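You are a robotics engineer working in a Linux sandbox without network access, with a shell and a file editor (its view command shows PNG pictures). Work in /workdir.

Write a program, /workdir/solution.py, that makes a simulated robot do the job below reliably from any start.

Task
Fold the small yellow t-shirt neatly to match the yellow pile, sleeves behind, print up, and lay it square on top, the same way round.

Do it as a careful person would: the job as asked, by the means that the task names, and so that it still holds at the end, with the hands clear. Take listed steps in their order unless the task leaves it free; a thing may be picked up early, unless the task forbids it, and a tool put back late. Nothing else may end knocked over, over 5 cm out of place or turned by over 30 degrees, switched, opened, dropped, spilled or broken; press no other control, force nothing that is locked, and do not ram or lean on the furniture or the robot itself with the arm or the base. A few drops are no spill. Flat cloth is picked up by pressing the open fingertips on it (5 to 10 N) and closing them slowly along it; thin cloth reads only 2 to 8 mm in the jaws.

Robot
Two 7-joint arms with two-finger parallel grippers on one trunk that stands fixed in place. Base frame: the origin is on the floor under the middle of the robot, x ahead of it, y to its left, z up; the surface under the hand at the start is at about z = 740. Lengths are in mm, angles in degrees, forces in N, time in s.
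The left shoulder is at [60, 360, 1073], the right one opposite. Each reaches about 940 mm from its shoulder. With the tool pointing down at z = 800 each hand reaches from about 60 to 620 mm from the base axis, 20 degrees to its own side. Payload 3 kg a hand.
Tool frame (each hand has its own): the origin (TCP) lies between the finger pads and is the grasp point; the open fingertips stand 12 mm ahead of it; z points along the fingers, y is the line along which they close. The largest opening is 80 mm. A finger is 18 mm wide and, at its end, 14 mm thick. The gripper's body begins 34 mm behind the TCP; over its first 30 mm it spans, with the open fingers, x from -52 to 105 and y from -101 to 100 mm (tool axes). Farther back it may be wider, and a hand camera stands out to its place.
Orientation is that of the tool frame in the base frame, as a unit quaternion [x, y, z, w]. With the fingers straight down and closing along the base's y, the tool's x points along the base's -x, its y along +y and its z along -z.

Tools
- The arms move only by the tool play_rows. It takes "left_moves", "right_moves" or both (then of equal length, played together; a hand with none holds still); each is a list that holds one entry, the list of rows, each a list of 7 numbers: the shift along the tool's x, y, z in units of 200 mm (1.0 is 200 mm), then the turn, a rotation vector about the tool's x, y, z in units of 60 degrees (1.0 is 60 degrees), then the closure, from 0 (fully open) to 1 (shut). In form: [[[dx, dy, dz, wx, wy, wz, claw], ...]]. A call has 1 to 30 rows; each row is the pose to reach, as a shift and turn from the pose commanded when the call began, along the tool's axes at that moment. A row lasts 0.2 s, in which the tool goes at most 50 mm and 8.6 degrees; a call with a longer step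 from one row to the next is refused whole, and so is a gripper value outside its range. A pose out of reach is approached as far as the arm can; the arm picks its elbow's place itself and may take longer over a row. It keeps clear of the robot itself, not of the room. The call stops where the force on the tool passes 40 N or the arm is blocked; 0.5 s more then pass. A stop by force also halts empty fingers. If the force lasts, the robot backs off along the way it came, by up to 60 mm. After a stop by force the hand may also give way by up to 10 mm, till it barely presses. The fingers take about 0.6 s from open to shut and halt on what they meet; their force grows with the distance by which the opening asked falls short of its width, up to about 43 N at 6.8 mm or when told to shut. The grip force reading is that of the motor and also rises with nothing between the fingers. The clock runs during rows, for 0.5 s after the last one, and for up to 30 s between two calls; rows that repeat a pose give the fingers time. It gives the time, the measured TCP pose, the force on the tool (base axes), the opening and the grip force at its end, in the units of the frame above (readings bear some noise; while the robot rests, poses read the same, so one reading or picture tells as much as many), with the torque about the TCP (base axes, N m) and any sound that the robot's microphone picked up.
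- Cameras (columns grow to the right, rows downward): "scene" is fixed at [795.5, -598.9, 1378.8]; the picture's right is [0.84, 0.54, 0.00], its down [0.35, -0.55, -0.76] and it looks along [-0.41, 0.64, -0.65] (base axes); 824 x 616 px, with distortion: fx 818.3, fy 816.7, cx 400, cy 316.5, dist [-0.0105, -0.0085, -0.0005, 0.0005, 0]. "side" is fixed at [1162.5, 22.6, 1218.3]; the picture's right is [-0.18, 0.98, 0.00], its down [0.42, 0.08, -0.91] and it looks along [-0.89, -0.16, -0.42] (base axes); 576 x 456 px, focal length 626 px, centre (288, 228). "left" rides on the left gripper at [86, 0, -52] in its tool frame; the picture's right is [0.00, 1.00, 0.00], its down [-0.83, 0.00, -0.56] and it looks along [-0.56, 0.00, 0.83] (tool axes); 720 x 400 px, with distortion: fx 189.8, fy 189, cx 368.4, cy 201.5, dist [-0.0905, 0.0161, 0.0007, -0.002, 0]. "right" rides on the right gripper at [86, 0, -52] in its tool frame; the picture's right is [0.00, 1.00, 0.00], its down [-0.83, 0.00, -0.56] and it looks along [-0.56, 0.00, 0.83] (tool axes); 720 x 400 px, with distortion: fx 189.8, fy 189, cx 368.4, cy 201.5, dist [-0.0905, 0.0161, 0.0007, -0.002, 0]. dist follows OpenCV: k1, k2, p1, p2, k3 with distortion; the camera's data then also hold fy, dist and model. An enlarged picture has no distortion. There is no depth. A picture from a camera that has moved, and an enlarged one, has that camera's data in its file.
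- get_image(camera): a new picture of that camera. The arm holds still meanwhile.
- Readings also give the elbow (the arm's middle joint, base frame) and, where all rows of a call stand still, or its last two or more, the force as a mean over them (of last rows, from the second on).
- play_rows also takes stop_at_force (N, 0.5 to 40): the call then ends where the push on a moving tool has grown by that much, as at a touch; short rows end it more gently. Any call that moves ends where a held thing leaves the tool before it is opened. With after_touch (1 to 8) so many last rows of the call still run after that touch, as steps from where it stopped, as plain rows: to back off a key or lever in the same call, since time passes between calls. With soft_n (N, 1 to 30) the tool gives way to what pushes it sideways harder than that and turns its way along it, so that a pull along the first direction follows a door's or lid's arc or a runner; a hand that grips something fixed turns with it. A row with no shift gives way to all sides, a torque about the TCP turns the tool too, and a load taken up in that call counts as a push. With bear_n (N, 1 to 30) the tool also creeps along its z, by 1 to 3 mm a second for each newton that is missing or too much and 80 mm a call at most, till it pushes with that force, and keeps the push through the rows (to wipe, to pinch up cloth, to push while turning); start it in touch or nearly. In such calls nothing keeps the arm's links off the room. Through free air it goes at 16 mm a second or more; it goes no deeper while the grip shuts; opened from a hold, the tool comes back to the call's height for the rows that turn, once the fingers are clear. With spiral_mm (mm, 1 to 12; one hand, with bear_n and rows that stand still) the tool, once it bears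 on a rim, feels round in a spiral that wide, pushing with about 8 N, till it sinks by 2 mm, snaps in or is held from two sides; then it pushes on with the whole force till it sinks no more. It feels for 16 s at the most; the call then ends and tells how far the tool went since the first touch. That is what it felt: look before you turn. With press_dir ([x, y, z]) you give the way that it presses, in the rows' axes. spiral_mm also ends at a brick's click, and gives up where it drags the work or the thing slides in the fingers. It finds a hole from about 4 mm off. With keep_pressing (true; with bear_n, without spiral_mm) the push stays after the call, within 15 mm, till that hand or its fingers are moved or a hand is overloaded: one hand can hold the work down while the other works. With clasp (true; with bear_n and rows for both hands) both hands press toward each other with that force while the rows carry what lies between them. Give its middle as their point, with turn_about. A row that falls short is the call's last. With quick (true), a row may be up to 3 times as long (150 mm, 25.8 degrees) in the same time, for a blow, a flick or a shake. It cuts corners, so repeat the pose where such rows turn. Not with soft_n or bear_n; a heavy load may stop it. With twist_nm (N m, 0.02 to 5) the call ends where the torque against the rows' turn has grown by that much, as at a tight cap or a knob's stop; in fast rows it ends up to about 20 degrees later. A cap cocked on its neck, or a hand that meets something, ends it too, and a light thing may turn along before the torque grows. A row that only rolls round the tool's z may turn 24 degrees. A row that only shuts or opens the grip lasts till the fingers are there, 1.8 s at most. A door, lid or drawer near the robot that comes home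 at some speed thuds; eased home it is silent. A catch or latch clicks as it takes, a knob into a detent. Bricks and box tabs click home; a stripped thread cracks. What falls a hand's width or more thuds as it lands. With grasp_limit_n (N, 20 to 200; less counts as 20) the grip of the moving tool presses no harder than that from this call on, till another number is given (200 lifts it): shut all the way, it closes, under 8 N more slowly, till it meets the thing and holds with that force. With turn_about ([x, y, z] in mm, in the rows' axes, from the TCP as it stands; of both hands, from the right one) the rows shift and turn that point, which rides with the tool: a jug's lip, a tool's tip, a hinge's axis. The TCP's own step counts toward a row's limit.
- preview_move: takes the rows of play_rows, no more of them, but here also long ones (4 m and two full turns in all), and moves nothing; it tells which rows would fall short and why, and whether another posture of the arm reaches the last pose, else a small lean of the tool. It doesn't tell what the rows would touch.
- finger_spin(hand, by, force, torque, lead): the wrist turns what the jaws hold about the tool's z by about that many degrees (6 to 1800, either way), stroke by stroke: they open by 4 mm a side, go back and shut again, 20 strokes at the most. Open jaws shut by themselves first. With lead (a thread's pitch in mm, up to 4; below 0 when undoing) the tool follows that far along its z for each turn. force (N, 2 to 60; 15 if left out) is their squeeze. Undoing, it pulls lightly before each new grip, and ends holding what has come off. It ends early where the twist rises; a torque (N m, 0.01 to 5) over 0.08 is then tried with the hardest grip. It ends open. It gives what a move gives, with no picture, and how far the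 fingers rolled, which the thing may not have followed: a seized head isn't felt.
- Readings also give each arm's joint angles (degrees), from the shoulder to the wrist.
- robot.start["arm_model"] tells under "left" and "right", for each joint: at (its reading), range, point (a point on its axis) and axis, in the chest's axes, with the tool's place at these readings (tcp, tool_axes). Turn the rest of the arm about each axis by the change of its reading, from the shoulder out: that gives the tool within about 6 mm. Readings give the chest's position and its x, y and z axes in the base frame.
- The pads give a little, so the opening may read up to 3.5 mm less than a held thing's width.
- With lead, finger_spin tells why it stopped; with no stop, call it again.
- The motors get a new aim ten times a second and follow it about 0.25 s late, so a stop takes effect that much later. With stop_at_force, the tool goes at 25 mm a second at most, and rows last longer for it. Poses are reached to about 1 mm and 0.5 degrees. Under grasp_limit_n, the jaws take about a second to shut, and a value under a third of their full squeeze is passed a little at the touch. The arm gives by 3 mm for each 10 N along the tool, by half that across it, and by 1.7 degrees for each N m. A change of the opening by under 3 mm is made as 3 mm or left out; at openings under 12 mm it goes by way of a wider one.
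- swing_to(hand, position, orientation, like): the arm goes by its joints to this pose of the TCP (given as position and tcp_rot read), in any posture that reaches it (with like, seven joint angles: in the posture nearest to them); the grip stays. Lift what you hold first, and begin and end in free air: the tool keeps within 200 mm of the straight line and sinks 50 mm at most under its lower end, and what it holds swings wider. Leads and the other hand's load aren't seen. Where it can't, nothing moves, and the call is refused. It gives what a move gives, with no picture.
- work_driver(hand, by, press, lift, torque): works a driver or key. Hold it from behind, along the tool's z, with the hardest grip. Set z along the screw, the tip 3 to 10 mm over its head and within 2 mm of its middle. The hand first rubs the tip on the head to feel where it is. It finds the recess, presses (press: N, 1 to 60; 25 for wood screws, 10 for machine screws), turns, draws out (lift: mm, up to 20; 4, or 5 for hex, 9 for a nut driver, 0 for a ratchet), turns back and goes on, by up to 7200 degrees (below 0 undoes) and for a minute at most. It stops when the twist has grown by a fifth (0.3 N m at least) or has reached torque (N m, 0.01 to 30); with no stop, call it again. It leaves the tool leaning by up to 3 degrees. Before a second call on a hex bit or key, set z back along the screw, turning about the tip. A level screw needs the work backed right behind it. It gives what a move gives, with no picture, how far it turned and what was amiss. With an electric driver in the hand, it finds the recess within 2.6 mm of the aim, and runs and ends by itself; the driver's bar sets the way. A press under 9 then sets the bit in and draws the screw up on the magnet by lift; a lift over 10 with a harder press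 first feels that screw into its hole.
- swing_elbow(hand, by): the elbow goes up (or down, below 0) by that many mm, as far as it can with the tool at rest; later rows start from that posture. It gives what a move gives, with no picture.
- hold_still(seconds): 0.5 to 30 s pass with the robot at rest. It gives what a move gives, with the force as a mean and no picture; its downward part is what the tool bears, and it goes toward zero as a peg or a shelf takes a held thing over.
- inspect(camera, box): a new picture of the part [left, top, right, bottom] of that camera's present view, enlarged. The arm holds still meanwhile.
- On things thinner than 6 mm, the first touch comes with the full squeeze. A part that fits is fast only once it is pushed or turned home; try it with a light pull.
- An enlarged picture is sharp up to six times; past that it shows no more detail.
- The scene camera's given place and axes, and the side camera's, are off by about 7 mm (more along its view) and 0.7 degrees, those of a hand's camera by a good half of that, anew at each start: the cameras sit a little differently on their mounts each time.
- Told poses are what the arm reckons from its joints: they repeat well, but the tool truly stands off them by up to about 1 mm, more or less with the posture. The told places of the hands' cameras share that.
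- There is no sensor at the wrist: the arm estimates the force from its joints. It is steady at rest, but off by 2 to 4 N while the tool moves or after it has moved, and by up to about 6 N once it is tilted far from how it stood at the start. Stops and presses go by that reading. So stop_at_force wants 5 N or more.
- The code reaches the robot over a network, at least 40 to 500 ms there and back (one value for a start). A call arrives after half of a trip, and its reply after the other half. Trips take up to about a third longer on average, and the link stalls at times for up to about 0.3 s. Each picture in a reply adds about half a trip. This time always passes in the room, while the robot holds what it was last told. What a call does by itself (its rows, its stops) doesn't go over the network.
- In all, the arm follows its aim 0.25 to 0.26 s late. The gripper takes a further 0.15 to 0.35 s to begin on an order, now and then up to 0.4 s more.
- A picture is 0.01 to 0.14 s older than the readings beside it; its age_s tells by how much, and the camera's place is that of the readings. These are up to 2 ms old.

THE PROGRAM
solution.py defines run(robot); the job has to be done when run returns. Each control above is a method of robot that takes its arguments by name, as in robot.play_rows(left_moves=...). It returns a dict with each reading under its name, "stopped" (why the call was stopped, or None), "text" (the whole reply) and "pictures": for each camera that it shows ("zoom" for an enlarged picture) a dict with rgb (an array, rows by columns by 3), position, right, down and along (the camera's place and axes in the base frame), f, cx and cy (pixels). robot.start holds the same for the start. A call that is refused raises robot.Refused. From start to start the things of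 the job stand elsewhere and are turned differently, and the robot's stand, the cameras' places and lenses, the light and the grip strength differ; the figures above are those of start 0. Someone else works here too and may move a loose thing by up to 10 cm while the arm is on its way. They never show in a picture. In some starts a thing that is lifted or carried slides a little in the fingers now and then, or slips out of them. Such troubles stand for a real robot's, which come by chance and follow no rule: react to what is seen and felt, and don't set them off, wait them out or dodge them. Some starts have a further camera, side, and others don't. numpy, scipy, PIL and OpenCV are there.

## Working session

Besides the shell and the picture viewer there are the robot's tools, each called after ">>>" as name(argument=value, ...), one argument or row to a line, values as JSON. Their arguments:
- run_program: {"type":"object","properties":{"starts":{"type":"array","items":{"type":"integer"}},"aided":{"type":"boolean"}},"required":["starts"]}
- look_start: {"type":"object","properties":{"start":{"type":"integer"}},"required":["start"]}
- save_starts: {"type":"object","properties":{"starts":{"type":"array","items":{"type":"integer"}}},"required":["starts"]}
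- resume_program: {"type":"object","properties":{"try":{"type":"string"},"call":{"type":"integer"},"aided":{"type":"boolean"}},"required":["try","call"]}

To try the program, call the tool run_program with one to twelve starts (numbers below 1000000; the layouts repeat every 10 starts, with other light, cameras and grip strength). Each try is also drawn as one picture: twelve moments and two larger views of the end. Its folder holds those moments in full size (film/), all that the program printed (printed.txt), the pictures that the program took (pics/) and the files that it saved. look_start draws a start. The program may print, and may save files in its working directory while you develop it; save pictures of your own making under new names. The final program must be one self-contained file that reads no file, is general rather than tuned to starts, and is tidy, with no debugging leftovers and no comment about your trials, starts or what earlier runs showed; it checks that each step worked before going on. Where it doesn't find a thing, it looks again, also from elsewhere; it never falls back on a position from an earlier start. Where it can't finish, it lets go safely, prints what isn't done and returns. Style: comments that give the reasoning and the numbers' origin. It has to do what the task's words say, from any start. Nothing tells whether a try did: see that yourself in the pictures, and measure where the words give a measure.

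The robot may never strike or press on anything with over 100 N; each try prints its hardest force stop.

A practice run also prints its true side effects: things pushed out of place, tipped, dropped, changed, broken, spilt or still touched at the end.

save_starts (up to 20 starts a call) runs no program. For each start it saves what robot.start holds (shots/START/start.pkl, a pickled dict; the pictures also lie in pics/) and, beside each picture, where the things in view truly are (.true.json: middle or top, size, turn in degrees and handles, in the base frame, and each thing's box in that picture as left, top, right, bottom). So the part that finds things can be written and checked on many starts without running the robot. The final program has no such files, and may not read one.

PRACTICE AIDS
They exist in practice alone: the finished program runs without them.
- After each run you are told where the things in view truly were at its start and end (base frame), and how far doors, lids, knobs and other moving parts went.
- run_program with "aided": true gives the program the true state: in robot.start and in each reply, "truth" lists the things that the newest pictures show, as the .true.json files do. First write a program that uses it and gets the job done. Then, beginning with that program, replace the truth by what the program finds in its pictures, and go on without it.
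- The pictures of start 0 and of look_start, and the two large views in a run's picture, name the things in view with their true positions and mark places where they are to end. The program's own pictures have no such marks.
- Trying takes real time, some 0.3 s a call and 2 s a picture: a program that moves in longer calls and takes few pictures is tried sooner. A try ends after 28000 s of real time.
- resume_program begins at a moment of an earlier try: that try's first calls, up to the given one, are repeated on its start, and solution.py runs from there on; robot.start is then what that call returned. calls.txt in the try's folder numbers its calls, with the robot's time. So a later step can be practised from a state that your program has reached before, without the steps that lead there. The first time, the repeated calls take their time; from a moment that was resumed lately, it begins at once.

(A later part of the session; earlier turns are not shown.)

```bash
cd /workdir; sed -n 420,860p dev/main.py
```

```text
        return ways

    def swing(self, hand, goal):
        place, bearing = goal[0], deg(goal[0] - SHOULDER[hand])
        yaw = allowed_yaw(hand, place, goal[2].real)
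        try:
            self.reading = self.robot.swing_to(
                hand=hand, position=[place.real, place.imag, TABLE + goal[1].real],
                orientation=Rotation.from_matrix(self.reachable_axes(hand, goal)).as_quat().tolist(),
                like=[-SIDE[hand] * bearing, 0, 0, 125, 0, 55, SIDE[hand] * (yaw - bearing)])
        except self.robot.Refused as refusal:
            log('  SWING REFUSED', refusal)  #D
            return
        self.pose[hand][2] = yaw
        self.take_reading(hand)
        log('  t=%.1f swing' % self.reading['t'], hand, self.reading[hand + '_position'], self.reading[hand + '_joint angles'], self.reading['stopped'])  #D

    def carry(self, stops, apart=0, loose=0):
        """Move both hands with the cloth between them; they turn with the line that joins them.

        Stops have the left hand first.  `apart` leans the wrists away from each other.  The way
        through the first `loose` stops may bend to give the arms room.
        """
        places = np.array([self.place(hand) for hand in HANDS])
        heights, yaws = np.array([self.pose[hand][1:3].real for hand in HANDS]).T
        middle, half = places.mean(), (places[0] - places[1]) / 2
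        ticks, outward = 20 * np.arange(-7, 8), np.array([1, -1])
        shifts, ways, legs = (ticks[:, None] + 1j * ticks).ravel(), {hand: [] for hand in HANDS}, []
        for k, ((left, right), new_heights, lean, gap, speed) in enumerate(stops):
            ratio = (left - right) / 2 / half
            # Short chords, so that the span hardly changes while the pair turns.
            count = int(max(abs(deg(ratio)) / 20, abs((left + right) / 2 - middle) / 140 if k <= loose else 0)) + 1
            for remaining in range(count, 0, -1):
                middle += ((left + right) / 2 - middle) / remaining
                heights = heights + (new_heights - heights) / remaining
                half, yaws = half * ratio ** (1 / count), yaws + deg(ratio) / count
                places, leans = middle + outward * half, lean - apart * outward * unit(half)
                if k < loose or (k == loose > 0 and remaining > 1):
                    cost = aloft_cost(places[:, None] + shifts, heights, leans) + np.abs(shifts) / 40
                    places = places + shifts[cost.argmin()]
                legs.append(speed)
                for hand, *pose in zip(HANDS, places, heights, yaws, leans):
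                    ways[hand].append(to(*pose, gap))
        self.move(legs, **ways)

    def pinch(self, stances, gap, floor=0, fresh=False):
        """Press the open fingertips on the cloth with about 7 N, shut them and lift a little.

        A stance is (place, yaw, lean).  A floor above the table's is felt for.
        """
        for gap in (gap, gap + 14):
            # The fingertips stand 12 ahead of the TCP and are 18 wide.
            touch = {hand: floor + 1 + 12 * cis(abs(lean)).real + 9 * cis(abs(lean)).imag
                     for hand, (_, _, lean) in stances.items()}
            # The hand that is over the table goes first and so makes room for the other.
            goals = {hand: to(stances[hand][0], 150, *stances[hand][1:], gap) if hand in stances else parked(hand)
                     for hand in sorted(HANDS, key=lambda h: (h in stances, SIDE[h] * self.place(h).imag))
                     if hand not in self.holding}
            ways = self.approach(goals, fresh)
            if floor > LAYER:
                self.move(**ways)
                for hand in stances:
                    self.feel_down(hand, touch[hand])
            else:
                for hand in stances:
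                    ways[hand] += [to(height=touch[hand] + above) for above in (44, 8, 0)]
                # At 12 mm a row an unseen thing under the fingers is met with less than 100 N.
                self.move((48, 48, 40, 12, 8), **ways)
            # The arm gives by 0.3 mm for each N.
            level = {hand: self.height(hand) + np.clip(0.3 * (self.reading[hand + '_wrist_force'][2] - 6), -1.3, 8)
                     for hand in stances}
            try:
                self.move(**{hand: [to(height=level[hand]), to(gap=0)] for hand in stances})
            except Mishap:
                # Cloth that bunches under a fingertip needs more room.
                log('WEDGED')  #D
                self.move((1.5,), **{hand: [to(height=self.height(hand) + 3)] for hand in stances})
            self.move((16,), **{hand: [to(height=level[hand] + 15)] for hand in stances})
            self.holding |= {hand for hand in stances if self.has_cloth(hand)}
            stances = {hand: stance for hand, stance in stances.items() if hand not in self.holding}
            if not stances:
                return
            log('EMPTY', stances)  #D
        raise Mishap('the fingers closed on nothing')

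    def rise(self, hand):
        """Way point that clears the things on the table before the hand travels."""
        return to(height=max(self.height(hand), 150))

    def release(self, hand):
        self.move(**{hand: [to(gap=70), self.rise(hand)]})

    def picture(self, hand, places, height):
        """An enlarged picture of these places; the box comes from the camera's stated lens."""
        away = np.asarray(places) - self.place(hand)
        rays = np.column_stack([away.real, away.imag, np.full(len(away), height - self.height(hand))])
        rays = (rays @ self.axes[hand] - CAMERA_AT) @ CAMERA_AXES.T
        rays = rays[:, :2] / np.maximum(rays[:, 2:], 30)
        r2 = np.minimum((rays ** 2).sum(1, keepdims=True), 6)
        pixels = [368, 201] + 190 * rays * (1 - 0.09 * r2 + 0.016 * r2 ** 2)
        box = [*np.clip(pixels.min(0), 0, [680, 360]), *np.clip(pixels.max(0), 40, [720, 400])]
        reply = self.robot.inspect(camera=hand, box=[int(v) for v in box])
        self.truth = ([t for t in reply.get('truth') or [] if 'small' in t['name']] or [None])[0]  #D
        if self.truth: log('   truth', {k: v for k, v in self.truth.items() if k in ('own_corners', 'neck', 'lies_open', 'top_z')})  #D
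        return reply['pictures']['zoom']


# ---------------------------------------------------------------------------- seeing

# Two places by which to take the shirt, the frame in which it lies there (with v toward the
# first place), and how far its outline is off that of a flat shirt.
Edge = namedtuple('Edge', 'places frame flaw')
def band_length(top, cloth, band): return np.ptp(np.percentile(band.local(top.places[(top.redness > 0.14) & cloth & (np.abs(top.places - band.origin) < 70)]).imag, [1, 99])).round()  #D


class Top:
    """A hand camera's picture laid out on a level plane, as seen from straight above."""

    def __init__(self, picture, middle, half, height=4, mm=1.5):
        self.picture, self.height, self.mm, self.corner = picture, height, mm, middle + half * (1 + 1j)
        ticks = mm * np.arange(int(2 * half / mm))
        self.places = self.corner - ticks[:, None] - 1j * ticks
        self.camera, self.camera_height = complex(*picture['position'][:2]), picture['position'][2] - TABLE
        away = self.places - self.camera
        rays = np.dstack([away.real, away.imag, np.full(away.shape, height - self.camera_height)])
        depth = np.maximum(rays @ picture['along'], 1)
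        x, y = rays @ picture['right'] / depth, rays @ picture['down'] / depth
        r2 = np.minimum(x * x + y * y, 7)
        k1, k2 = (0, 0) if picture.get('dist') is None else picture['dist'][:2]
        scale = 1 + k1 * r2 + k2 * r2 ** 2
        column = picture['cx'] + picture['f'] * x * scale - 0.5
        row = picture['cy'] + picture.get('fy', picture['f']) * y * scale - 0.5
        rows, columns = picture['rgb'].shape[:2]
        own_hand = (y > 0.58) | ((y > 0.2) & (np.abs(x) > 0.25) & (np.abs(x) < 0.45 + 1.3 * (y - 0.2)))
        self.seen = (r2 < 6) & ~own_hand & (column > 0) & (column < columns - 1) & (row > 0) & (row < rows - 1)
        rgb = cv2.remap(picture['rgb'], column.astype(np.float32), row.astype(np.float32), cv2.INTER_LINEAR)
        self.draw = rgb.copy()  #D
        self.rgb = cv2.GaussianBlur(rgb.astype(np.float32), (0, 0), 0.8)
        # Colours as shares of the brightness, which shade leaves alone.  The shirt's yellow
        # reads 0.22 and wood under 0.15; in redness the shirt reads 0.06 and its red line 0.24.
        r, g, b = np.moveaxis(self.rgb / (self.rgb.sum(2, keepdims=True) + 20), 2, 0)
        self.redness = (r - g) * (g > b)
        self.yellow = (np.minimum(r, g) - b > 0.177) | (self.redness > 0.2)

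    def index(self, places):
        offset = (self.corner - np.asarray(places)) / self.mm
        return np.array([offset.real, offset.imag])

    def read(self, field, places):
        places = np.asarray(places)
        return ndimage.map_coordinates(np.asarray(field, np.float32), self.index(places.ravel()),
                                       order=1, mode='nearest').reshape(places.shape)

    def outside(self, mask):
        """Distance from a region, below zero within it."""
        return self.mm * (ndimage.distance_transform_edt(~mask) - ndimage.distance_transform_edt(mask))

    def filled(self, corners):
        mask = np.zeros(self.places.shape, np.uint8)
        return cv2.fillPoly(mask, [self.index(corners)[::-1].T.round().astype(np.int32)], 1) > 0

    def blobs(self, mask, least):
        """The connected parts of a region that are larger than `least` mm2, largest first."""
        labels, _ = ndimage.label(mask)
        areas = np.bincount(labels.ravel())[1:] * self.mm ** 2
        return [labels == k + 1 for k in np.argsort(-areas) if areas[k] > least]

    def cloth(self, without=False):
        """The largest piece of yellow cloth with its print, or None."""
        blobs = self.blobs(ndimage.binary_opening(ndimage.binary_fill_holes(self.yellow) & ~np.asarray(without)), 5000)
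        return blobs[0] if blobs else None

    def bands(self, cloth):
        """The print's red lines, each as a frame whose v runs along the lettering."""
        frames, red = [], (self.redness > 0.14) & cloth
        for blob in self.blobs(ndimage.binary_closing(red, iterations=int(6 / self.mm) + 1), 700):
            spots = self.places[blob]
            spread = ((spots - spots.mean()) ** 2).mean()
            frames.append(Frame(spots.mean(), 1j * unit(np.sqrt(spread))))
        return frames

    def outline(self, cloth):
        """The points round a region's rim, and which of them lie on its convex hull."""
        contour = max(cv2.findContours(cloth.astype(np.uint8), cv2.RETR_EXTERNAL, cv2.CHAIN_APPROX_NONE)[0], key=len)
        return self.places[contour[:, 0, 1], contour[:, 0, 0]], np.sort(cv2.convexHull(contour, returnPoints=False)[:, 0])

    def necks(self, cloth):
        """The stretches of the rim that are shaped like the collar between both shoulders."""
        (rim, _), found = self.outline(cloth), []
        model, reach = along_outline(FLAT, 6), int(45 / self.mm)
        model = model[model.real < 17]
        inward = unit(np.roll(rim, -reach) - np.roll(rim, reach)) * 1j
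        inward *= np.sign(np.median(self.read(cloth, rim + 9 * inward)) - 0.5)
        rough = self.read(np.abs(self.outside(cloth)), rim[:, None] + inward[:, None] * model).mean(1)
        for k in np.flatnonzero((rough < 8) & (rough == ndimage.minimum_filter1d(rough, reach, mode='wrap'))):
            frame, misses = self.fit(cloth, model, Frame(rim[k], inward[k]))
            shoulders = np.array([rim[np.abs(rim - frame(z)).argmin()] for z in pair(22 + 122j)])
            # The shoulders bend easily; it is the collar's two points that tell a neck.
            bend = np.polyval(np.polyfit(model.imag, misses, 3), model.imag)
            found.append(Edge(shoulders, frame, np.std(misses - bend) + 0.2 * np.std(bend)))
        return found

    def hems(self, cloth):
        """The straight edges between two corners that have the shirt's body behind them."""
        (rim, hull), found = self.outline(cloth), []
        model, reach = along_outline(FLAT, 10), int(45 / self.mm)
        bend = np.abs(deg((np.roll(rim, -reach) - rim) / (rim - np.roll(rim, reach) + 1e-9)))
        corners = rim[[k for k in np.flatnonzero((bend > 50) & (bend == ndimage.maximum_filter1d(bend, 2 * reach, mode='wrap')))
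                       if np.abs(rim[hull] - rim[k]).min() < 10]]
        for ends in zip(corners, np.roll(corners, -1)):
            if abs(abs(ends[1] - ends[0]) - 2 * HEM_CORNER.imag) < 45:
                axis = 1j * unit(ends[1] - ends[0])
                axis *= np.sign(dot(axis, np.mean(ends) - self.places[cloth].mean()))
                frame, misses = self.fit(cloth, model[model.real > 280], Frame(np.mean(ends) - HEM_CORNER.real * axis, axis))
                log('   hem', np.round(ends), 'flaw', np.abs(misses).mean())  #D
                found.append(Edge(np.array(sorted(ends, key=lambda end: -frame.local(end).imag)), frame, np.abs(misses).mean()))
        return found

    def print_up(self, frame, cloth):
        """Whether some of the print shows where it belongs in this frame."""
        letters = self.filled(frame(mirrored([60 + 65j, 190 + 65j]))) & cloth & (~self.yellow | (self.redness > 0.14))
        return letters.sum() * self.mm ** 2 > 300

    def creases(self, cloth, to_pile):
        """Where a shirt that lies print up is to be pinched for either lengthwise fold.

        Only the neck, the hem and the side by that fold have to lie flat; flaws are 1 at their limits.
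        What lies on the pile can't be made out, which is all right for anything but the fold's two ends.
        """
        found, outside, points = [], self.outside(cloth), along_outline(FLAT, 8)
        neck, hem = (points.real < 22) & (points.imag > -60), (points.real > 400) & (points.imag > 0) & (points.imag < 120)
        seam = (points.real > 195) & (points.real < 370) & (points.imag > 0)
        for band, sign in product(self.bands(cloth | (to_pile < 25))[:2], (1, -1)):
            axis = band.axis * np.sign(dot(band.axis, self.places[cloth].mean() - band.origin))
            frame = Frame(band.origin - BAND * axis, axis, sign)
            for _ in range(2):
                shown = self.read(to_pile, frame(points)) > 10
                frame, _ = self.fit(cloth, points[shown & (neck | hem | seam)], frame)
            if shown[(neck | hem) & (points.imag > 40)].mean() < 0.8:
                continue
            misses, level = self.read(outside, frame(points)), self.read(to_pile, band(pair(50j))).min() > 0
            shift, slant = level * (frame.local(band.origin) - BAND), deg((band.axis / frame.axis) ** 2) / 2
            # A hem that is evenly short, being turned in or rising over the pile, does no harm.
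            lack = np.median(misses[hem & shown])
            flaws = (np.abs(misses[neck & shown]).mean() / 7, np.abs(misses * shown)[seam].max() / 20,
                     np.abs(misses[hem & shown] - lack).max() / 18, abs(lack) / 40, abs(shift.real) / 20, abs(shift.imag) / 20,
                     abs(slant) / (10 if level else 25), abs(frame(BAND) - band.origin) / 50)
            # The fold at the neck goes by the print as well, and the fingers must stay on the hem.
            places = CREASES + [0.5j * shift.imag, -lack]
            log('CREASE', sign, 'shift', shift, 'flaws', np.array(flaws), 'band', band_length(self, cloth | (to_pile < 25), band), 'level', level); self.poly(frame(points[neck | hem | seam]), (255, 0, 255) if sign > 0 else (0, 255, 255)); [self.mark(z, (255, 0, 255) if sign > 0 else (0, 255, 255)) for z in frame(places)]; self.text('%.1f' % max(flaws), sign > 0)  #D
            if self.read(outside, frame(places)).max() < -10:
                found.append(Edge(frame(places), frame, max(flaws)))
        return found

    def fit(self, mask, points, guess):
        """Lay points of an outline on a region's rim; gives their frame and how far outside each is."""
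        outside = self.outside(mask).astype(np.float32)

        def frame(q):
            return Frame(complex(q[0], q[1]), cis(q[2]), guess.sign)

        def misses(q):
            return self.read(outside, frame(q)(points))

        def slopes(q):
            return np.column_stack([misses(q + step / 2) - misses(q - step / 2) for step in np.eye(3)])

        best = least_squares(misses, [guess.origin.real, guess.origin.imag, deg(guess.axis)], slopes,
                             loss='soft_l1', f_scale=4, x_scale=[4, 4, 1], max_nfev=30)
        return frame(best.x), best.fun
    def px(self, p): return tuple(int(round(v)) for v in self.index(p)[::-1])  #D
    def mark(self, p, col=(255, 0, 255), r=3): cv2.circle(self.draw, self.px(p), r, col, -1)  #D
    def poly(self, P, col=(255, 0, 255)): [cv2.line(self.draw, self.px(a), self.px(b), col, 1) for a, b in zip(P, np.roll(P, -1))]  #D
    def text(self, s, k=0): cv2.putText(self.draw, s, (4, len(self.draw) - 8 - 18 * k), 0, .55, (255, 255, 255), 2)  #D


def tip(spots, score):
    """The outermost of a cloth's spots by some score, and the direction from it into the cloth."""
    end = spots[np.argmax(score)]
    return end, unit(spots[np.abs(spots - end) < 45].mean() - end)


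def edges(local, u):
    """Where a cloth, given by its spots in a frame, ends to both sides at one u."""
    across = local.imag[np.abs(local.real - u) < 8]
    if len(across) < 20:
        raise Mishap('the shirt is not where it was laid')
    return np.percentile(across, [0.5, 99.5])


# A folded shirt in one view: by how many mm its outline is off, and where its red line shows.
Sighting = namedtuple('Sighting', 'miss frame band top')


def folded_shirt(top):
    """Find a folded shirt by its red line and its outline."""
    cloth, found = ndimage.binary_fill_holes(top.yellow), [Sighting(np.inf, None, None, top)]
    for band in top.bands(cloth):
        # The print lies toward the fold, which tells the collar's end from the other.
        for axis in (band.axis, -band.axis):
            frame, misses = top.fit(cloth, along_outline(FOLDED, 8), Frame(band.origin - PILE_BAND * axis, axis))
            found.append(Sighting(np.abs(misses).mean() + 0.2 * abs(frame(PILE_BAND) - band.origin), frame, band.origin, top))
    return min(found, key=lambda sighting: sighting.miss)


def pile_height(sightings):
    """The whole number of layers at which views from several places agree on where the red line is."""
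    def spread(height):
        return np.std([band + (top.camera - band) * (height - top.height) / (top.camera_height - top.height)
                       for _, _, band, top in sightings])
    return min(LAYER * np.arange(2, 7), key=spread)


# ---------------------------------------------------------------------------- planning

def laying(half, depth, cut=0, short=0):
    """Stops by which two hands lay down what hangs `depth` below them, sinking as fast as they travel.

    They end at 200 + half and 200 - half, having come along v and dragged it by 60.  Beginning late
    by `cut` crumples that much of the far end, and ending early by `short` that much of the near end.
    """
    grips, way = 200 + np.array([half, -half]) + 60j * (short > 0), depth + 30 - cut
    short += 60 * (short > 0)
    stops = [Stop(grips - 1j * way, np.full(2, depth + 60), speed=48)]
    for remaining, height, speed in ((way, min(depth + 10, way), 25), (max(70, short), max(65, short), 34),
                                     (short, min(65, 28 + short / 2), 25)):
        lean = -1j * np.interp(remaining, [0, 140], [20, 0])
        stops.append(Stop(grips - 1j * remaining, np.full(2, height), lean, 0, speed))
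    return stops


def draping(widths):
    """Stops that lay a shirt on its print by one crease and go back over it, which leaves a strip.

    On the way out the free side is drawn straight, and that fixes where it lies.  On the way back
    the hands keep just slack enough not to drag it, and the new crease rolls along at half their
    speed.  They come down early, so that the flap under them is trailed flat and doesn't buckle.
    """
    out = [Stop(CREASES + 1j * v, np.full(2, height), speed=speed)
           for v, height, speed in ((-335, 390, 45), (-285, 300, 30), (-60, 140, 30), (-165, 155, 30))]
    # A crease ends twice the width from where it would lie flat, and 20 beyond the fingers.
    return out + [Stop(CREASES + 1j * (20 + v - 2 * widths), np.full(2, height), 1j * lean)
                  for v, height, lean in ((95, 80, 14), (50, 48, 20), (0, 36, 20))]


def leaving(stop):
    """Stops that let go and slip the lower fingers out from under the cloth's end."""
    beyond = stop.places - 30 * unit(stop.lean)
    return [stop._replace(gap=44), Stop(beyond, stop.heights + 4, stop.lean, 44), Stop(beyond, np.full(2, 150), 0, 44, 48)]


def either(one, other):
    """The cost of having two ways to go on: that of the better, and a little if the other is barred."""
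    return np.minimum(one, other) + np.minimum(np.maximum(one, other), 12) / 6


def carry_cost(hand, place, height):
    # The reach with as much lean as the height allows, less 20 mm.
    radius, limit = np.abs(place - SHOULDER[hand]), np.interp(height, [15, 100, 330, 560], [810, 855, 900, 860])
    # A leaning hand must keep off the feet of both arms.
    return wall(radius - limit, 12) + wall(345 - radius, 12) + wall(310 - np.abs(place - SHOULDER[OTHER[hand]]), 6)


def clash_cost(places, heights=(15, 15), leans=(0, 0)):
    """The arms want 25 mm between them, and seen from above they must not cross."""
    room = clearance(*zip(places, heights, leans))
    cost = wall(25 - room, 11) + 0.3 * wall(25 - room, 80)
    for hand, own, other in zip(HANDS, places, places[::-1]):
        local = (own - other) * np.conj(unit(other - SHOULDER[OTHER[hand]]))
        cost += wall(np.minimum(-local.real - 60, 60 - SIDE[hand] * local.imag), 15)
    return cost


def aloft_cost(places, heights, leans=(0, 0)):
    return sum(map(carry_cost, HANDS, places, heights)) + clash_cost(places, heights, leans)


# Where and how two hands lay the shirt down; the mark lets a plan that failed be known again.
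Plan = namedtuple('Plan', 'cost hand frame stops mark')


class Room:
    """A map of the table and of what stands on it, and what it costs to use its places."""

    def __init__(self, tops, pile, height, earlier=None):
        self.map, self.last_plan, self.failed_plans = tops[0], None, earlier.failed_plans if earlier else []
        bare, seen = [self.bare_table(top, pile) for top in tops], np.sum([top.seen for top in tops], axis=0)
        # What lies off the table's plane shifts from picture to picture, so most must agree.
        agreed = np.sum([b | top.yellow & top.seen for b, top in zip(bare, tops)], axis=0) > 0.7 * seen
        bare, shirt = np.any(bare, axis=0), np.any([top.yellow for top in tops], axis=0)
        surface = self.map.blobs(ndimage.binary_opening(agreed, iterations=3), 0)[0]
        # A shirt that lies spread out can hide a whole end of the table, which doesn't move.
        spots = np.concatenate([self.map.places[surface], pile(FOLDED), earlier.corners if earlier else []])
        self.corners = convex_hull(spots)
        table = self.map.filled(self.corners)
        # A thing is what no picture shows as bare table, save the shirts and their shadows.
        things = table & (seen > 0) & ~bare
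        things = ndimage.binary_opening(things & (self.map.outside(shirt) > 25), iterations=2)
        self.to_edge, self.to_things = -self.map.outside(table), self.map.outside(things)
        self.pile_height = height
        self.put_pile(pile)

    @staticmethod
    def bare_table(top, pile):
        """What has the colour that prevails round the pile, at 0.55 to 1.35 times its brightness."""
        colour = np.median(top.rgb[top.seen & ~top.yellow & (np.abs(top.places - pile(-100 - 200j)) < 260)], axis=0)
        ratio = np.log((top.rgb + 5) / (colour + 5))
        return top.seen & (np.ptp(ratio, axis=2) < 0.09) & (ratio.mean(2) > -0.6) & (ratio.mean(2) < 0.3)

    def put_pile(self, pile):
        self.pile = pile
        self.to_pile = to_pile = self.map.outside(self.map.filled(pile(FOLDED * 1.09)))
        # Cloth may at need hang over the edge or touch the pile, but must keep off other things.
        self.for_cloth = [np.logaddexp(0, depth) for depth in
                          ((5 - self.to_edge) / 12, (15 - to_pile) / 10, (20 - self.to_things) / 12)]
        # Fingers reach 45 from the TCP; the hand's body clears the pile, but not taller things.
        self.for_hand = (wall(35 - self.to_edge, 15) + wall(50 - to_pile, 12) + 0.5 / (1 + wall(to_pile - 100, 15))
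                         + wall(85 - self.to_things, 18))

    def cloth_cost(self, frame, outline, care=1):
        """For a piece of cloth lying in a frame; `care` weighs its lying on the pile."""
        points = along_outline(outline, 90)
        places = np.array([frame(z) for z in np.append(points, (points[::3] + points.mean()) / 2)])
        overhang, on_pile, on_things = (self.map.read(field, places) for field in self.for_cloth)
        overlap = care * on_pile + 2.5 * on_things
        return 4 * overhang.mean(0) + 4 * overlap.mean(0) + 0.5 * overlap.max(0)

    def low_cost(self, place):
        return self.map.read(self.for_hand, place)

    def off_pile(self, place):
        """The place, shifted by up to 30 so that open fingers come down beside the pile."""
        slope = sum(step * self.map.read(self.to_pile, place + step) for step in (8, 8j, -8, -8j))
        return place + unit(slope) * np.clip(45 - self.map.read(self.to_pile, place), 0, 30)

    def pile_cost(self, place, yaw, lean):
        """For the fingers or the rim of the hand's body, 47 above their tips, coming down on the pile."""
        total, tilt = 0, cis(np.abs(lean))
        for offset, rise in [(z, 0) for z in (42j, -42j)] + [(z, 47) for z in (100j, -100j, 30 + 90j, 30 - 90j, 52, -105)]:
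            offset = offset * cis(yaw)
            height = rise and rise * tilt.real + dot(offset, unit(lean)) * tilt.imag
```

```bash
cd /workdir; sed -n 860,1200p dev/main.py
```

```text
            height = rise and rise * tilt.real + dot(offset, unit(lean)) * tilt.imag
            total += (np.clip(1 - self.map.read(self.to_pile, place + offset) / 12, 0, 2)
                      * np.clip((self.pile_height + 2 - height) / 5, 0, 1))
        return total

    def pinch_cost(self, hand, place, closing=None):
        """A hand can lean out to reach 70 farther, but only about the line along which it closes."""
        away = place - SHOULDER[hand]
        share = 0.7 if closing is None else np.abs((unit(away) / closing).imag)
        return wall(np.abs(away) - 770 - 65 * share, 12) + wall(345 - np.abs(away), 12) + self.low_cost(place)

    def pair_cost(self, places, closing=None):
        return sum(self.pinch_cost(hand, place, closing) for hand, place in zip(HANDS, places)) + clash_cost(places)

    def waist_leans(self, places):
        """Two hands close together lean apart with their cameras outward, 105 from the fingers.

        A camera is 50 above the fingertips, so that over the pile its hand has to stand upright.
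        """
        upright, leans = np.degrees((47 - self.pile_height) / 105), []
        for hand, place in zip(HANDS, places):
            inward = -SIDE[hand] * unit(places[0] - places[1])
            leans.append(inward * np.interp(self.map.read(self.to_pile, place - 105 * inward), [15, 45], [upright, APART]))
        return leans

    def waist_cost(self, places):
        leans = self.waist_leans(places)
        return clash_cost(places, leans=leans) + sum(
            wall(overstretch(hand, place, 15, lean) + 8, 12) + spin(hand, place, lean) / 4 + self.low_cost(place)
            for hand, place, lean in zip(HANDS, places, leans))

    def way_cost(self, frame, hand, stops):
        """For stops given in a frame, with this hand's place first."""
        total, order = 0, slice(None, None, SIDE[hand])
        for stop in stops:
            places, heights = [frame(z) for z in stop.places[order]], stop.heights[order]
            total += aloft_cost(places, heights, [frame.way(lean) for lean in np.full(2, stop.lean)[order]])
            total += sum(self.low_cost(place) for place, height in zip(places, heights) if height < 70)
        return total

    def cheapest(self, kind, cost):
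        """The place and direction with the least cost: a coarse search, then a fine one round it.

        Plans like one that has ended in a mishap cost more, so that it isn't simply repeated.
        """
        grid = self.map.places[::6, ::6][self.to_edge[::6, ::6] > -60]
        places, directions = grid[np.abs(grid - 60) < 950], cis(np.arange(0, 360, 12))
        for _ in range(2):
            places, directions = (a.ravel() for a in np.meshgrid(places, directions))
            costs = cost(places, directions) + sum(
                1.5 * np.exp(-np.abs(places - place) / 100 - 3 * np.abs(directions - direction))
                for failed, place, direction in self.failed_plans if failed == kind)
            place, direction = places[costs.argmin()], directions[costs.argmin()]
            ticks = np.arange(-36, 37, 6)
            places, directions = place + ticks[:, None] + 1j * ticks, direction * cis(np.arange(-12, 13, 2))
        return float(costs.min()), place, direction

    def plan_trail(self, hand, start):
        """Where one hand ends trailing the shirt, and which way, for the other to take its tail."""
        other, order = OTHER[hand], slice(None, None, SIDE[hand])

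        def cost(end, way):
            total = carry_cost(hand, end - 535 * way, 520) + carry_cost(hand, end - 270 * way, 270) + carry_cost(hand, end, 90)
            total += np.minimum(self.low_cost(end - 30 * way), 2) + 0.001 * np.abs(end - 535 * way - start)
            total += self.cloth_cost(Frame(end, -way), mirrored([80 + 50j, 490 + 50j]))
            total += np.minimum(*[self.pinch_cost(h, end - 230 * way) for h in HANDS]) / 2
            for tail in (end - 370 * way, end - 440 * way):
                total += self.pinch_cost(other, tail) / 2
            return total + clash_cost((end, end - 370 * way)[order], (90, 150)[order])
        total, *plan = self.cheapest(hand, cost)
        self.last_plan = (hand, *plan)
        log('trail', hand, total, plan[0], deg(plan[1]))  #D
        return plan

    def plan(self, name, hand, sign, cost, stops):
        """The plan with the frame of the least cost; the search turns it about the shirt's middle."""
        kind = name, hand, sign
        total, place, axis = self.cheapest(kind, lambda place, axis: cost(Frame(place - 200 * axis, axis, sign)))
        return Plan(total, hand, Frame(place - 200 * axis, axis, sign), stops, (kind, place, axis))

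    def plan_lay(self, name, hand, signs, half, shape, care, sequel, savings):
        """Where to lay down a shape that hangs from 200 + half, in this hand, and 200 - half.

        `sequel` gives the cost of what comes next, from the frame in which it will lie and whether
        its near end will be flat.  Where room is scarce, a saving (cut, short) shortens the way.
        """
        depth, plans = -shape.imag.min(), []
        for cut, short in savings:
            penalty, stops = cut / 30 + short / 40, laying(half, depth, cut, short)
            if plans and min(plan.cost for plan in plans) < penalty + 2:
                break

            def cost(frame):
                return (penalty + self.cloth_cost(frame, clipped(shape, cut - depth, 30 - short), care)
                        + self.way_cost(frame, hand, [stops[0], stops[-1]]) + sequel(frame, not short))
            plans += [self.plan(name, hand, sign, cost, stops) for sign in signs]
        log('  plans', name, hand, signs, [round(p.cost, 1) for p in plans])  #D
        return min(plans, key=lambda plan: plan.cost)

    def taking_cost(self, frame, hand, places, closing=None):
        """For pinching two places of a frame, the first of them with this hand."""
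        return self.pair_cost([frame(z) for z in places[::SIDE[hand]]], closing)

    def plan_ends(self, length):
        """Where to lay a shirt that hangs from its longest stretch.

        Its shoulders will lie aslant, one way or the other, or else its hem will lie at the far
        end.  To miss one of these costs no more than a new try.
        """
        def sequel(frame, _):
            return sum(np.minimum(np.minimum(*[self.taking_cost(frame, hand, places) for hand in HANDS]), 3 * FEASIBLE) / 2
                       for places in 200 + np.array([[180 - 110j, -255j], [-180 - 110j, -255j], [135 - 295j, -135 - 295j]]))
        half = 0.48 * min(length, 460)
        shape = 200 + np.array([-half, half, 145 - 310j, -145 - 310j])
        return self.plan_lay('ends', 'left', [1, -1], half, shape, 1, sequel, [(0, 0), (70, 0)])

    def going_on_by_hem(self, shirt, print_up):
        """The cost of taking a shirt that lies in this frame by its hem, and how much dearer than
        elsewhere it then is to lay it print up.
        """
        extra = {hand: self.plan_flat('hem', hand, not print_up).cost for hand in HANDS}
        return np.minimum(*[self.taking_cost(shirt, hand, pair(HEM_CORNER - 14 - 14j)) + extra[hand] - min(extra.values())
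                            for hand in HANDS]) + 1.5 * (not print_up)

    def going_on_by_crease(self, shirt):
        """Likewise for taking it by a crease, whose ends have to be seen, and draping it."""
        extra, costs = {(hand, sign): self.plan_drape(hand, -sign).cost for hand in HANDS for sign in (1, -1)}, []
        for sign in (1, -1):
            side = Frame(shirt.origin, shirt.axis, sign)
            ends = sum(self.cloth_cost(side, np.array(end)) for end in ([COLLAR, SHOULDER_SEAM], [402 + 40j, HEM_CORNER]))
            costs.append(ends / 2 - min(extra.values()) + np.minimum(
                *[self.taking_cost(side, hand, CREASES, 1j * side.axis) + extra[hand, sign] for hand in HANDS]))
        return either(*costs)

    @lru_cache
    def plan_flat(self, end, hand, turn_over, print_up=True):
        """Where to lay a shirt that hangs from one end, with this hand at +v."""
        way = 1j if end == 'hem' else -1j

        def sequel(frame, whole):
            shirt = Frame(frame(200 - way * GRIPS[end].real), frame.way(way))
            by_crease = self.going_on_by_crease(shirt) if whole and print_up else np.inf
            if end == 'hem':
                return by_crease
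            return either(self.going_on_by_hem(shirt, print_up) + self.cloth_cost(shirt, mirrored([310 + 140j, HEM_CORNER])),
                          by_crease + 2 + 3 * turn_over)
        # The grip at +v comes to 200 + half at the neck and to 200 - half at the hem.
        return self.plan_lay(end, hand if end == 'neck' else OTHER[hand], [-1 if turn_over else 1], GRIPS[end].imag,
                             200 + way * (FLAT - GRIPS[end].real), 0.4, sequel,
                             [(0, 0), (0, 30), (0, 90)] if end == 'neck' else [(0, 0), (25, 0)])

    @lru_cache
    def plan_drape(self, hand, sign):
        """Where to drape a shirt into a strip that the hands can then take across its middle."""
        stops, middle = draping(2 * CREASES.imag), -2j * crease_at(WAIST)

        def cost(frame):
            return (self.way_cost(frame, hand, [stops[0], stops[2], stops[-1]])
                    + self.cloth_cost(frame, middle + mirrored([-10 + 85j, 400 + 80j]), 4)
                    + self.waist_cost([frame(WAIST + middle) + side * 60j * frame.axis for side in (-1, 1)]))
        return self.plan('drape', hand, sign, cost, stops)

    def avoid_last_plan(self):
        self.failed_plans += [self.last_plan] * bool(self.last_plan)
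        self.plan_flat.cache_clear()
        self.plan_drape.cache_clear()


# ---------------------------------------------------------------------------- the job

class Job:
    def __init__(self, robot):
        self.robot, self.arms = robot, Arms(robot)
        self.room, self.shirt, self.let_go_at, self.pile_covered = None, None, [], False
        # What the shirt was last laid down by, which way its hem should lie since, and how many
        # lays and mishaps there have been since it was opened out.
        self.laid_by, self.hemward, self.setbacks = None, 0, 0
        # Whether the print may be up though it doesn't show, as when the top is folded over.
        self.unseen_print = [False]

    # -- looking

    def snap(self, hand, target, half, height=4):
        picture = self.arms.picture(hand, target + half * cis(np.arange(0, 360, 30)), height)
        top = Top(picture, target, half + 60, height, 1.5 if half > 200 else 1)
        if self.arms.truth: [top.mark(complex(*c[:2]), col) for c, col in zip(self.arms.truth['own_corners'] + [self.arms.truth['neck']], [(255, 0, 0)] * 2 + [(0, 0, 255)] * 2 + [(0, 255, 0)])]  #D
        return top

    def look(self, target, half, camera_height, height=4, hand=None):
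        """Look with the nearer hand, while the other one keeps out of the picture."""
        hand = hand or min(HANDS, key=lambda h: abs(target - SHOULDER[h]))
        self.arms.move(**self.arms.approach({OTHER[hand]: parked(OTHER[hand]), hand: viewing(hand, target, camera_height)}))
        return self.snap(hand, target, half, height)

    def to_pile(self, top):
        """Distance from the part of a view that the pile covers, from its foot to its top."""
        foot = self.room.pile(FOLDED)
        scale = (top.camera_height - top.height) / (top.camera_height - self.room.pile_height)
        return top.outside(top.filled(convex_hull(np.append(foot, top.camera + scale * (foot - top.camera)))))

    def pile_has_moved(self, top):
        """Whether a good part of its top, beside the print, is no longer yellow cloth."""
        rise = (self.room.pile_height - 5 - top.height) / (top.camera_height - top.height)
        local = self.room.pile.local(top.places + rise * (top.camera - top.places))
        plain = (np.abs(local.real) < PILE_LENGTH / 2 - 15) & (np.abs(local.imag) < PILE_WIDTH / 2 - 12)
        plain &= ((np.abs(local.imag) > 64) | (local.real < -45)) & top.seen
        self._miss = (plain & ~ndimage.binary_fill_holes(top.yellow)).sum() * top.mm ** 2  #D
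        return (plain & ~ndimage.binary_fill_holes(top.yellow)).sum() * top.mm ** 2 > 1500

    def shirt_in(self, top):
        # A hand that holds the shirt may hide the pile, and right after a survey there is no news.
        if self.room.last_plan and not self.arms.holding and self.pile_has_moved(top):
            save('moved', top.draw)  #D
            raise Mishap('the pile has been moved')
        # The pile's lower shirts stick out by up to 25, so that near it only what joins the shirt counts.
        to_pile = self.to_pile(top)
        core = top.cloth(without=to_pile < 25)
        if core is None:
            save('lost', top.draw)  #D
            raise Lost('the shirt is not where it was expected')
        cloth = top.cloth(without=(to_pile < 4) | (top.outside(core) > 22))
        self.shirt = top.places[cloth].mean()
        return cloth

    def find_pile(self, near, height):
        """Look straight down on the pile; its top shirt is widest halfway up its thickness.

        Where the shirt lies on it or against it, the pile is taken to be where it was last seen.
        """
        sighting = folded_shirt(self.look(near, 190, 400, height - LAYER / 2))
        if sighting.frame: log('pile', sighting.frame.origin, deg(sighting.frame.axis), sighting.miss, height); sighting.top.poly(sighting.frame(FOLDED)); save('pile', sighting.top.draw)  #D
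        if sighting.miss < 9:
            return sighting.frame
        if not self.room:
            raise Mishap('the pile is not to be seen')
        return self.room.pile

    def survey(self, shift):
        """Map the table from both hands' cameras, and find the pile and the shirt."""
        arms, room, pictures = self.arms, self.room, []
        for target in (480, 760):
            order = sorted(HANDS, key=lambda hand: SIDE[hand] * arms.place(hand).imag)
            arms.move(**arms.approach({hand: viewing(hand, target + shift + 250j * SIDE[hand], 520) for hand in order}))
            pictures += [self.robot.get_image(camera=hand)['pictures'][hand] for hand in HANDS]
        sightings = [folded_shirt(Top(p, 550, 600, 2 * LAYER, 2.5)) for p in pictures]
        log('survey', np.array([s.miss for s in sightings]))  #D
        sightings = sorted((s for s in sightings if s.miss < 14), key=lambda s: s.miss)
        if sightings:
            height = room.pile_height if room else pile_height(sightings)
            pile = self.find_pile(sightings[0].frame.origin, height)
        elif room:
            pile, height, self.pile_covered = room.pile, room.pile_height, True
        else:
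            raise Mishap('the pile is not to be seen')
        self.room = Room([Top(p, 650 + 150j, 850, 0, 5) for p in pictures], pile, height, room)
        m = self.room.map; m.draw[self.room.to_things < 0] = (255, 0, 0); m.draw[abs(self.room.to_edge) < 6] = (0, 255, 0); m.poly(pile(FOLDED)); save('room', m.draw)  #D
        found = []
        for top in (Top(p, 600, 700, 30, 4) for p in pictures):
            cloth = top.cloth(without=(self.to_pile(top) < 25) | (self.room.map.read(self.room.to_edge, top.places) < -100))
            if cloth is not None:
                found.append(top.places[cloth].mean())
        self.shirt = complex(np.median(np.real(found)), np.median(np.imag(found))) if found else pile.origin

    # -- handling

    def stance(self, hand, place, closing, slack=0, turn=0, lean=0):
        """Yaw and lean for a pinch that closes within `slack` degrees of a direction.

        Both fingertips must touch, so the hand leans about the closing line only: by 18
        degrees with the camera going down, by 35 with it going up.  `turn` is still to come.
        """
        off, flip, pitch = np.meshgrid(np.linspace(-slack, slack, 9), 180 * np.arange(-2, 4), np.arange(-18, 36))
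        yaws = deg(closing) - 90 + flip + off
        leans = -pitch * cis(yaws)
        cost = (6 * np.maximum(overstretch(hand, place, 13, leans), 0) + np.abs(leans - lean) + np.abs(off)
                + 0.15 * np.abs(yaws - self.arms.yaw(hand)) + 9 * np.abs(allowed_yaw(hand, place, yaws) - yaws)
                + np.abs(allowed_yaw(hand, place, yaws + turn) - yaws - turn) + 2 * spin(hand, place, leans)
                + 60 * self.room.pile_cost(place, yaws, leans))
        return place, yaws.flat[cost.argmin()], leans.flat[cost.argmin()]

    def pair_cost(self, hand, places, closing=None):
        return self.room.pair_cost(places[::SIDE[hand]], closing)

    def pinch_pair(self, hand, places, closing, slack=0):
        """Pinch two places, the first of them with this hand."""
        left, right = places[::SIDE[hand]]
        self.arms.pinch({h: self.stance(h, place, closing, slack, deg(1j / (left - right)), -8 * SIDE[h] * unit(left - right))
                         for h, place in zip(HANDS, (left, right))}, 48)

    def follow(self, plan, stops, span=np.inf):
        """Lift the shirt, lead the hands through stops in the plan's frame and let go.

        They keep within `span`, the length of the cloth between them.
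        """
        log('lay', plan.mark[0][0], plan.cost, plan.hand, plan.frame(200), deg(plan.frame.axis), plan.frame.sign, 'start v', plan.stops[0].places[0].imag, 'end', plan.stops[-1].places[0].imag, 'span', span)  #D
        room, frame, order, way = self.room, plan.frame, slice(None, None, SIDE[plan.hand]), []
        for stop in stops + leaving(stops[-1]):
            middle, half = frame(stop.places.mean()), frame.way(stop.places[0] - stop.places.mean())
            line = middle + np.linspace(1, -1, 13) * unit(half) * min(abs(half), span / 2 + 4)
            to_pile, ends = room.map.read(room.to_pile, line), [0, -1]
            # The pile slides easily: the fingers and the taut cloth between them have to pass above it.
            least = np.interp(min(*to_pile + 25, *to_pile[ends]), [35, 50], [room.pile_height + 30, 0])
            heights = np.maximum(stop.heights, least)
            # Leaning by 20 degrees, a low hand's body comes lower than the pile's top.
            share = np.interp(to_pile[ends] + 2 * np.maximum(heights - 40, 0), [100, 130], [0.4, 1])
            way.append(stop._replace(places=line[ends][order], heights=heights[order], lean=(share * frame.way(stop.lean))[order]))
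        held, first = np.array([self.arms.place(hand) for hand in HANDS]), way[0]
        spread = first.places - first.places.mean()
        over = held.mean() + 0.3 * (self.shirt - held.mean()) + spread * unit(3 * unit((held[0] - held[1]) / spread[0]) + 1)
        self.room.last_plan, self.let_go_at = plan.mark, way[-1].places
        self.arms.carry([Stop(over, 0.6 * first.heights, speed=45)] + way, loose=1)

    def grips_at(self, top, cloth, corners):
        """Places 20 in from these corners of the cloth."""
        spots = top.places[cloth]
        return self.room.off_pile(np.array([end + 20 * tip(spots, -np.abs(spots - end))[1] for end in corners]))

    # -- opening the shirt out

    def take_heap(self):
        """Take a little cloth from the top of the heap, which stands about 100 high."""
        top = self.look(self.shirt, 220, 420, 60)
        cloth = self.shirt_in(top)
        place = top.places.flat[top.outside(cloth).argmin()]
        top.mark(place); save('heap', top.draw)  #D
        hand = min(HANDS, key=lambda h: abs(place - SHOULDER[h]))
        _, yaw, lean = self.stance(hand, place, 1j * unit(place - SHOULDER[hand]))
        ways = self.arms.approach({OTHER[hand]: parked(OTHER[hand]), hand: to(place, 150, yaw, lean, 56)})
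        ways[hand] += [to(height=70), to(gap=0), to(height=95)]
        self.arms.move((48, 48, 25), **ways)
        if self.arms.has_cloth(hand):
            self.arms.holding.add(hand)

    def take_from_pile(self):
        pile = self.room.pile
        hand = min(HANDS, key=lambda h: abs(pile.origin - SHOULDER[h]))
        outward = unit(pile.origin - SHOULDER[hand])
        self.arms.pinch({hand: (pile(-40), deg(outward), 0)}, 60, self.room.pile_height)
        self.shirt = pile.origin

    def take_corner(self, top, cloth):
```

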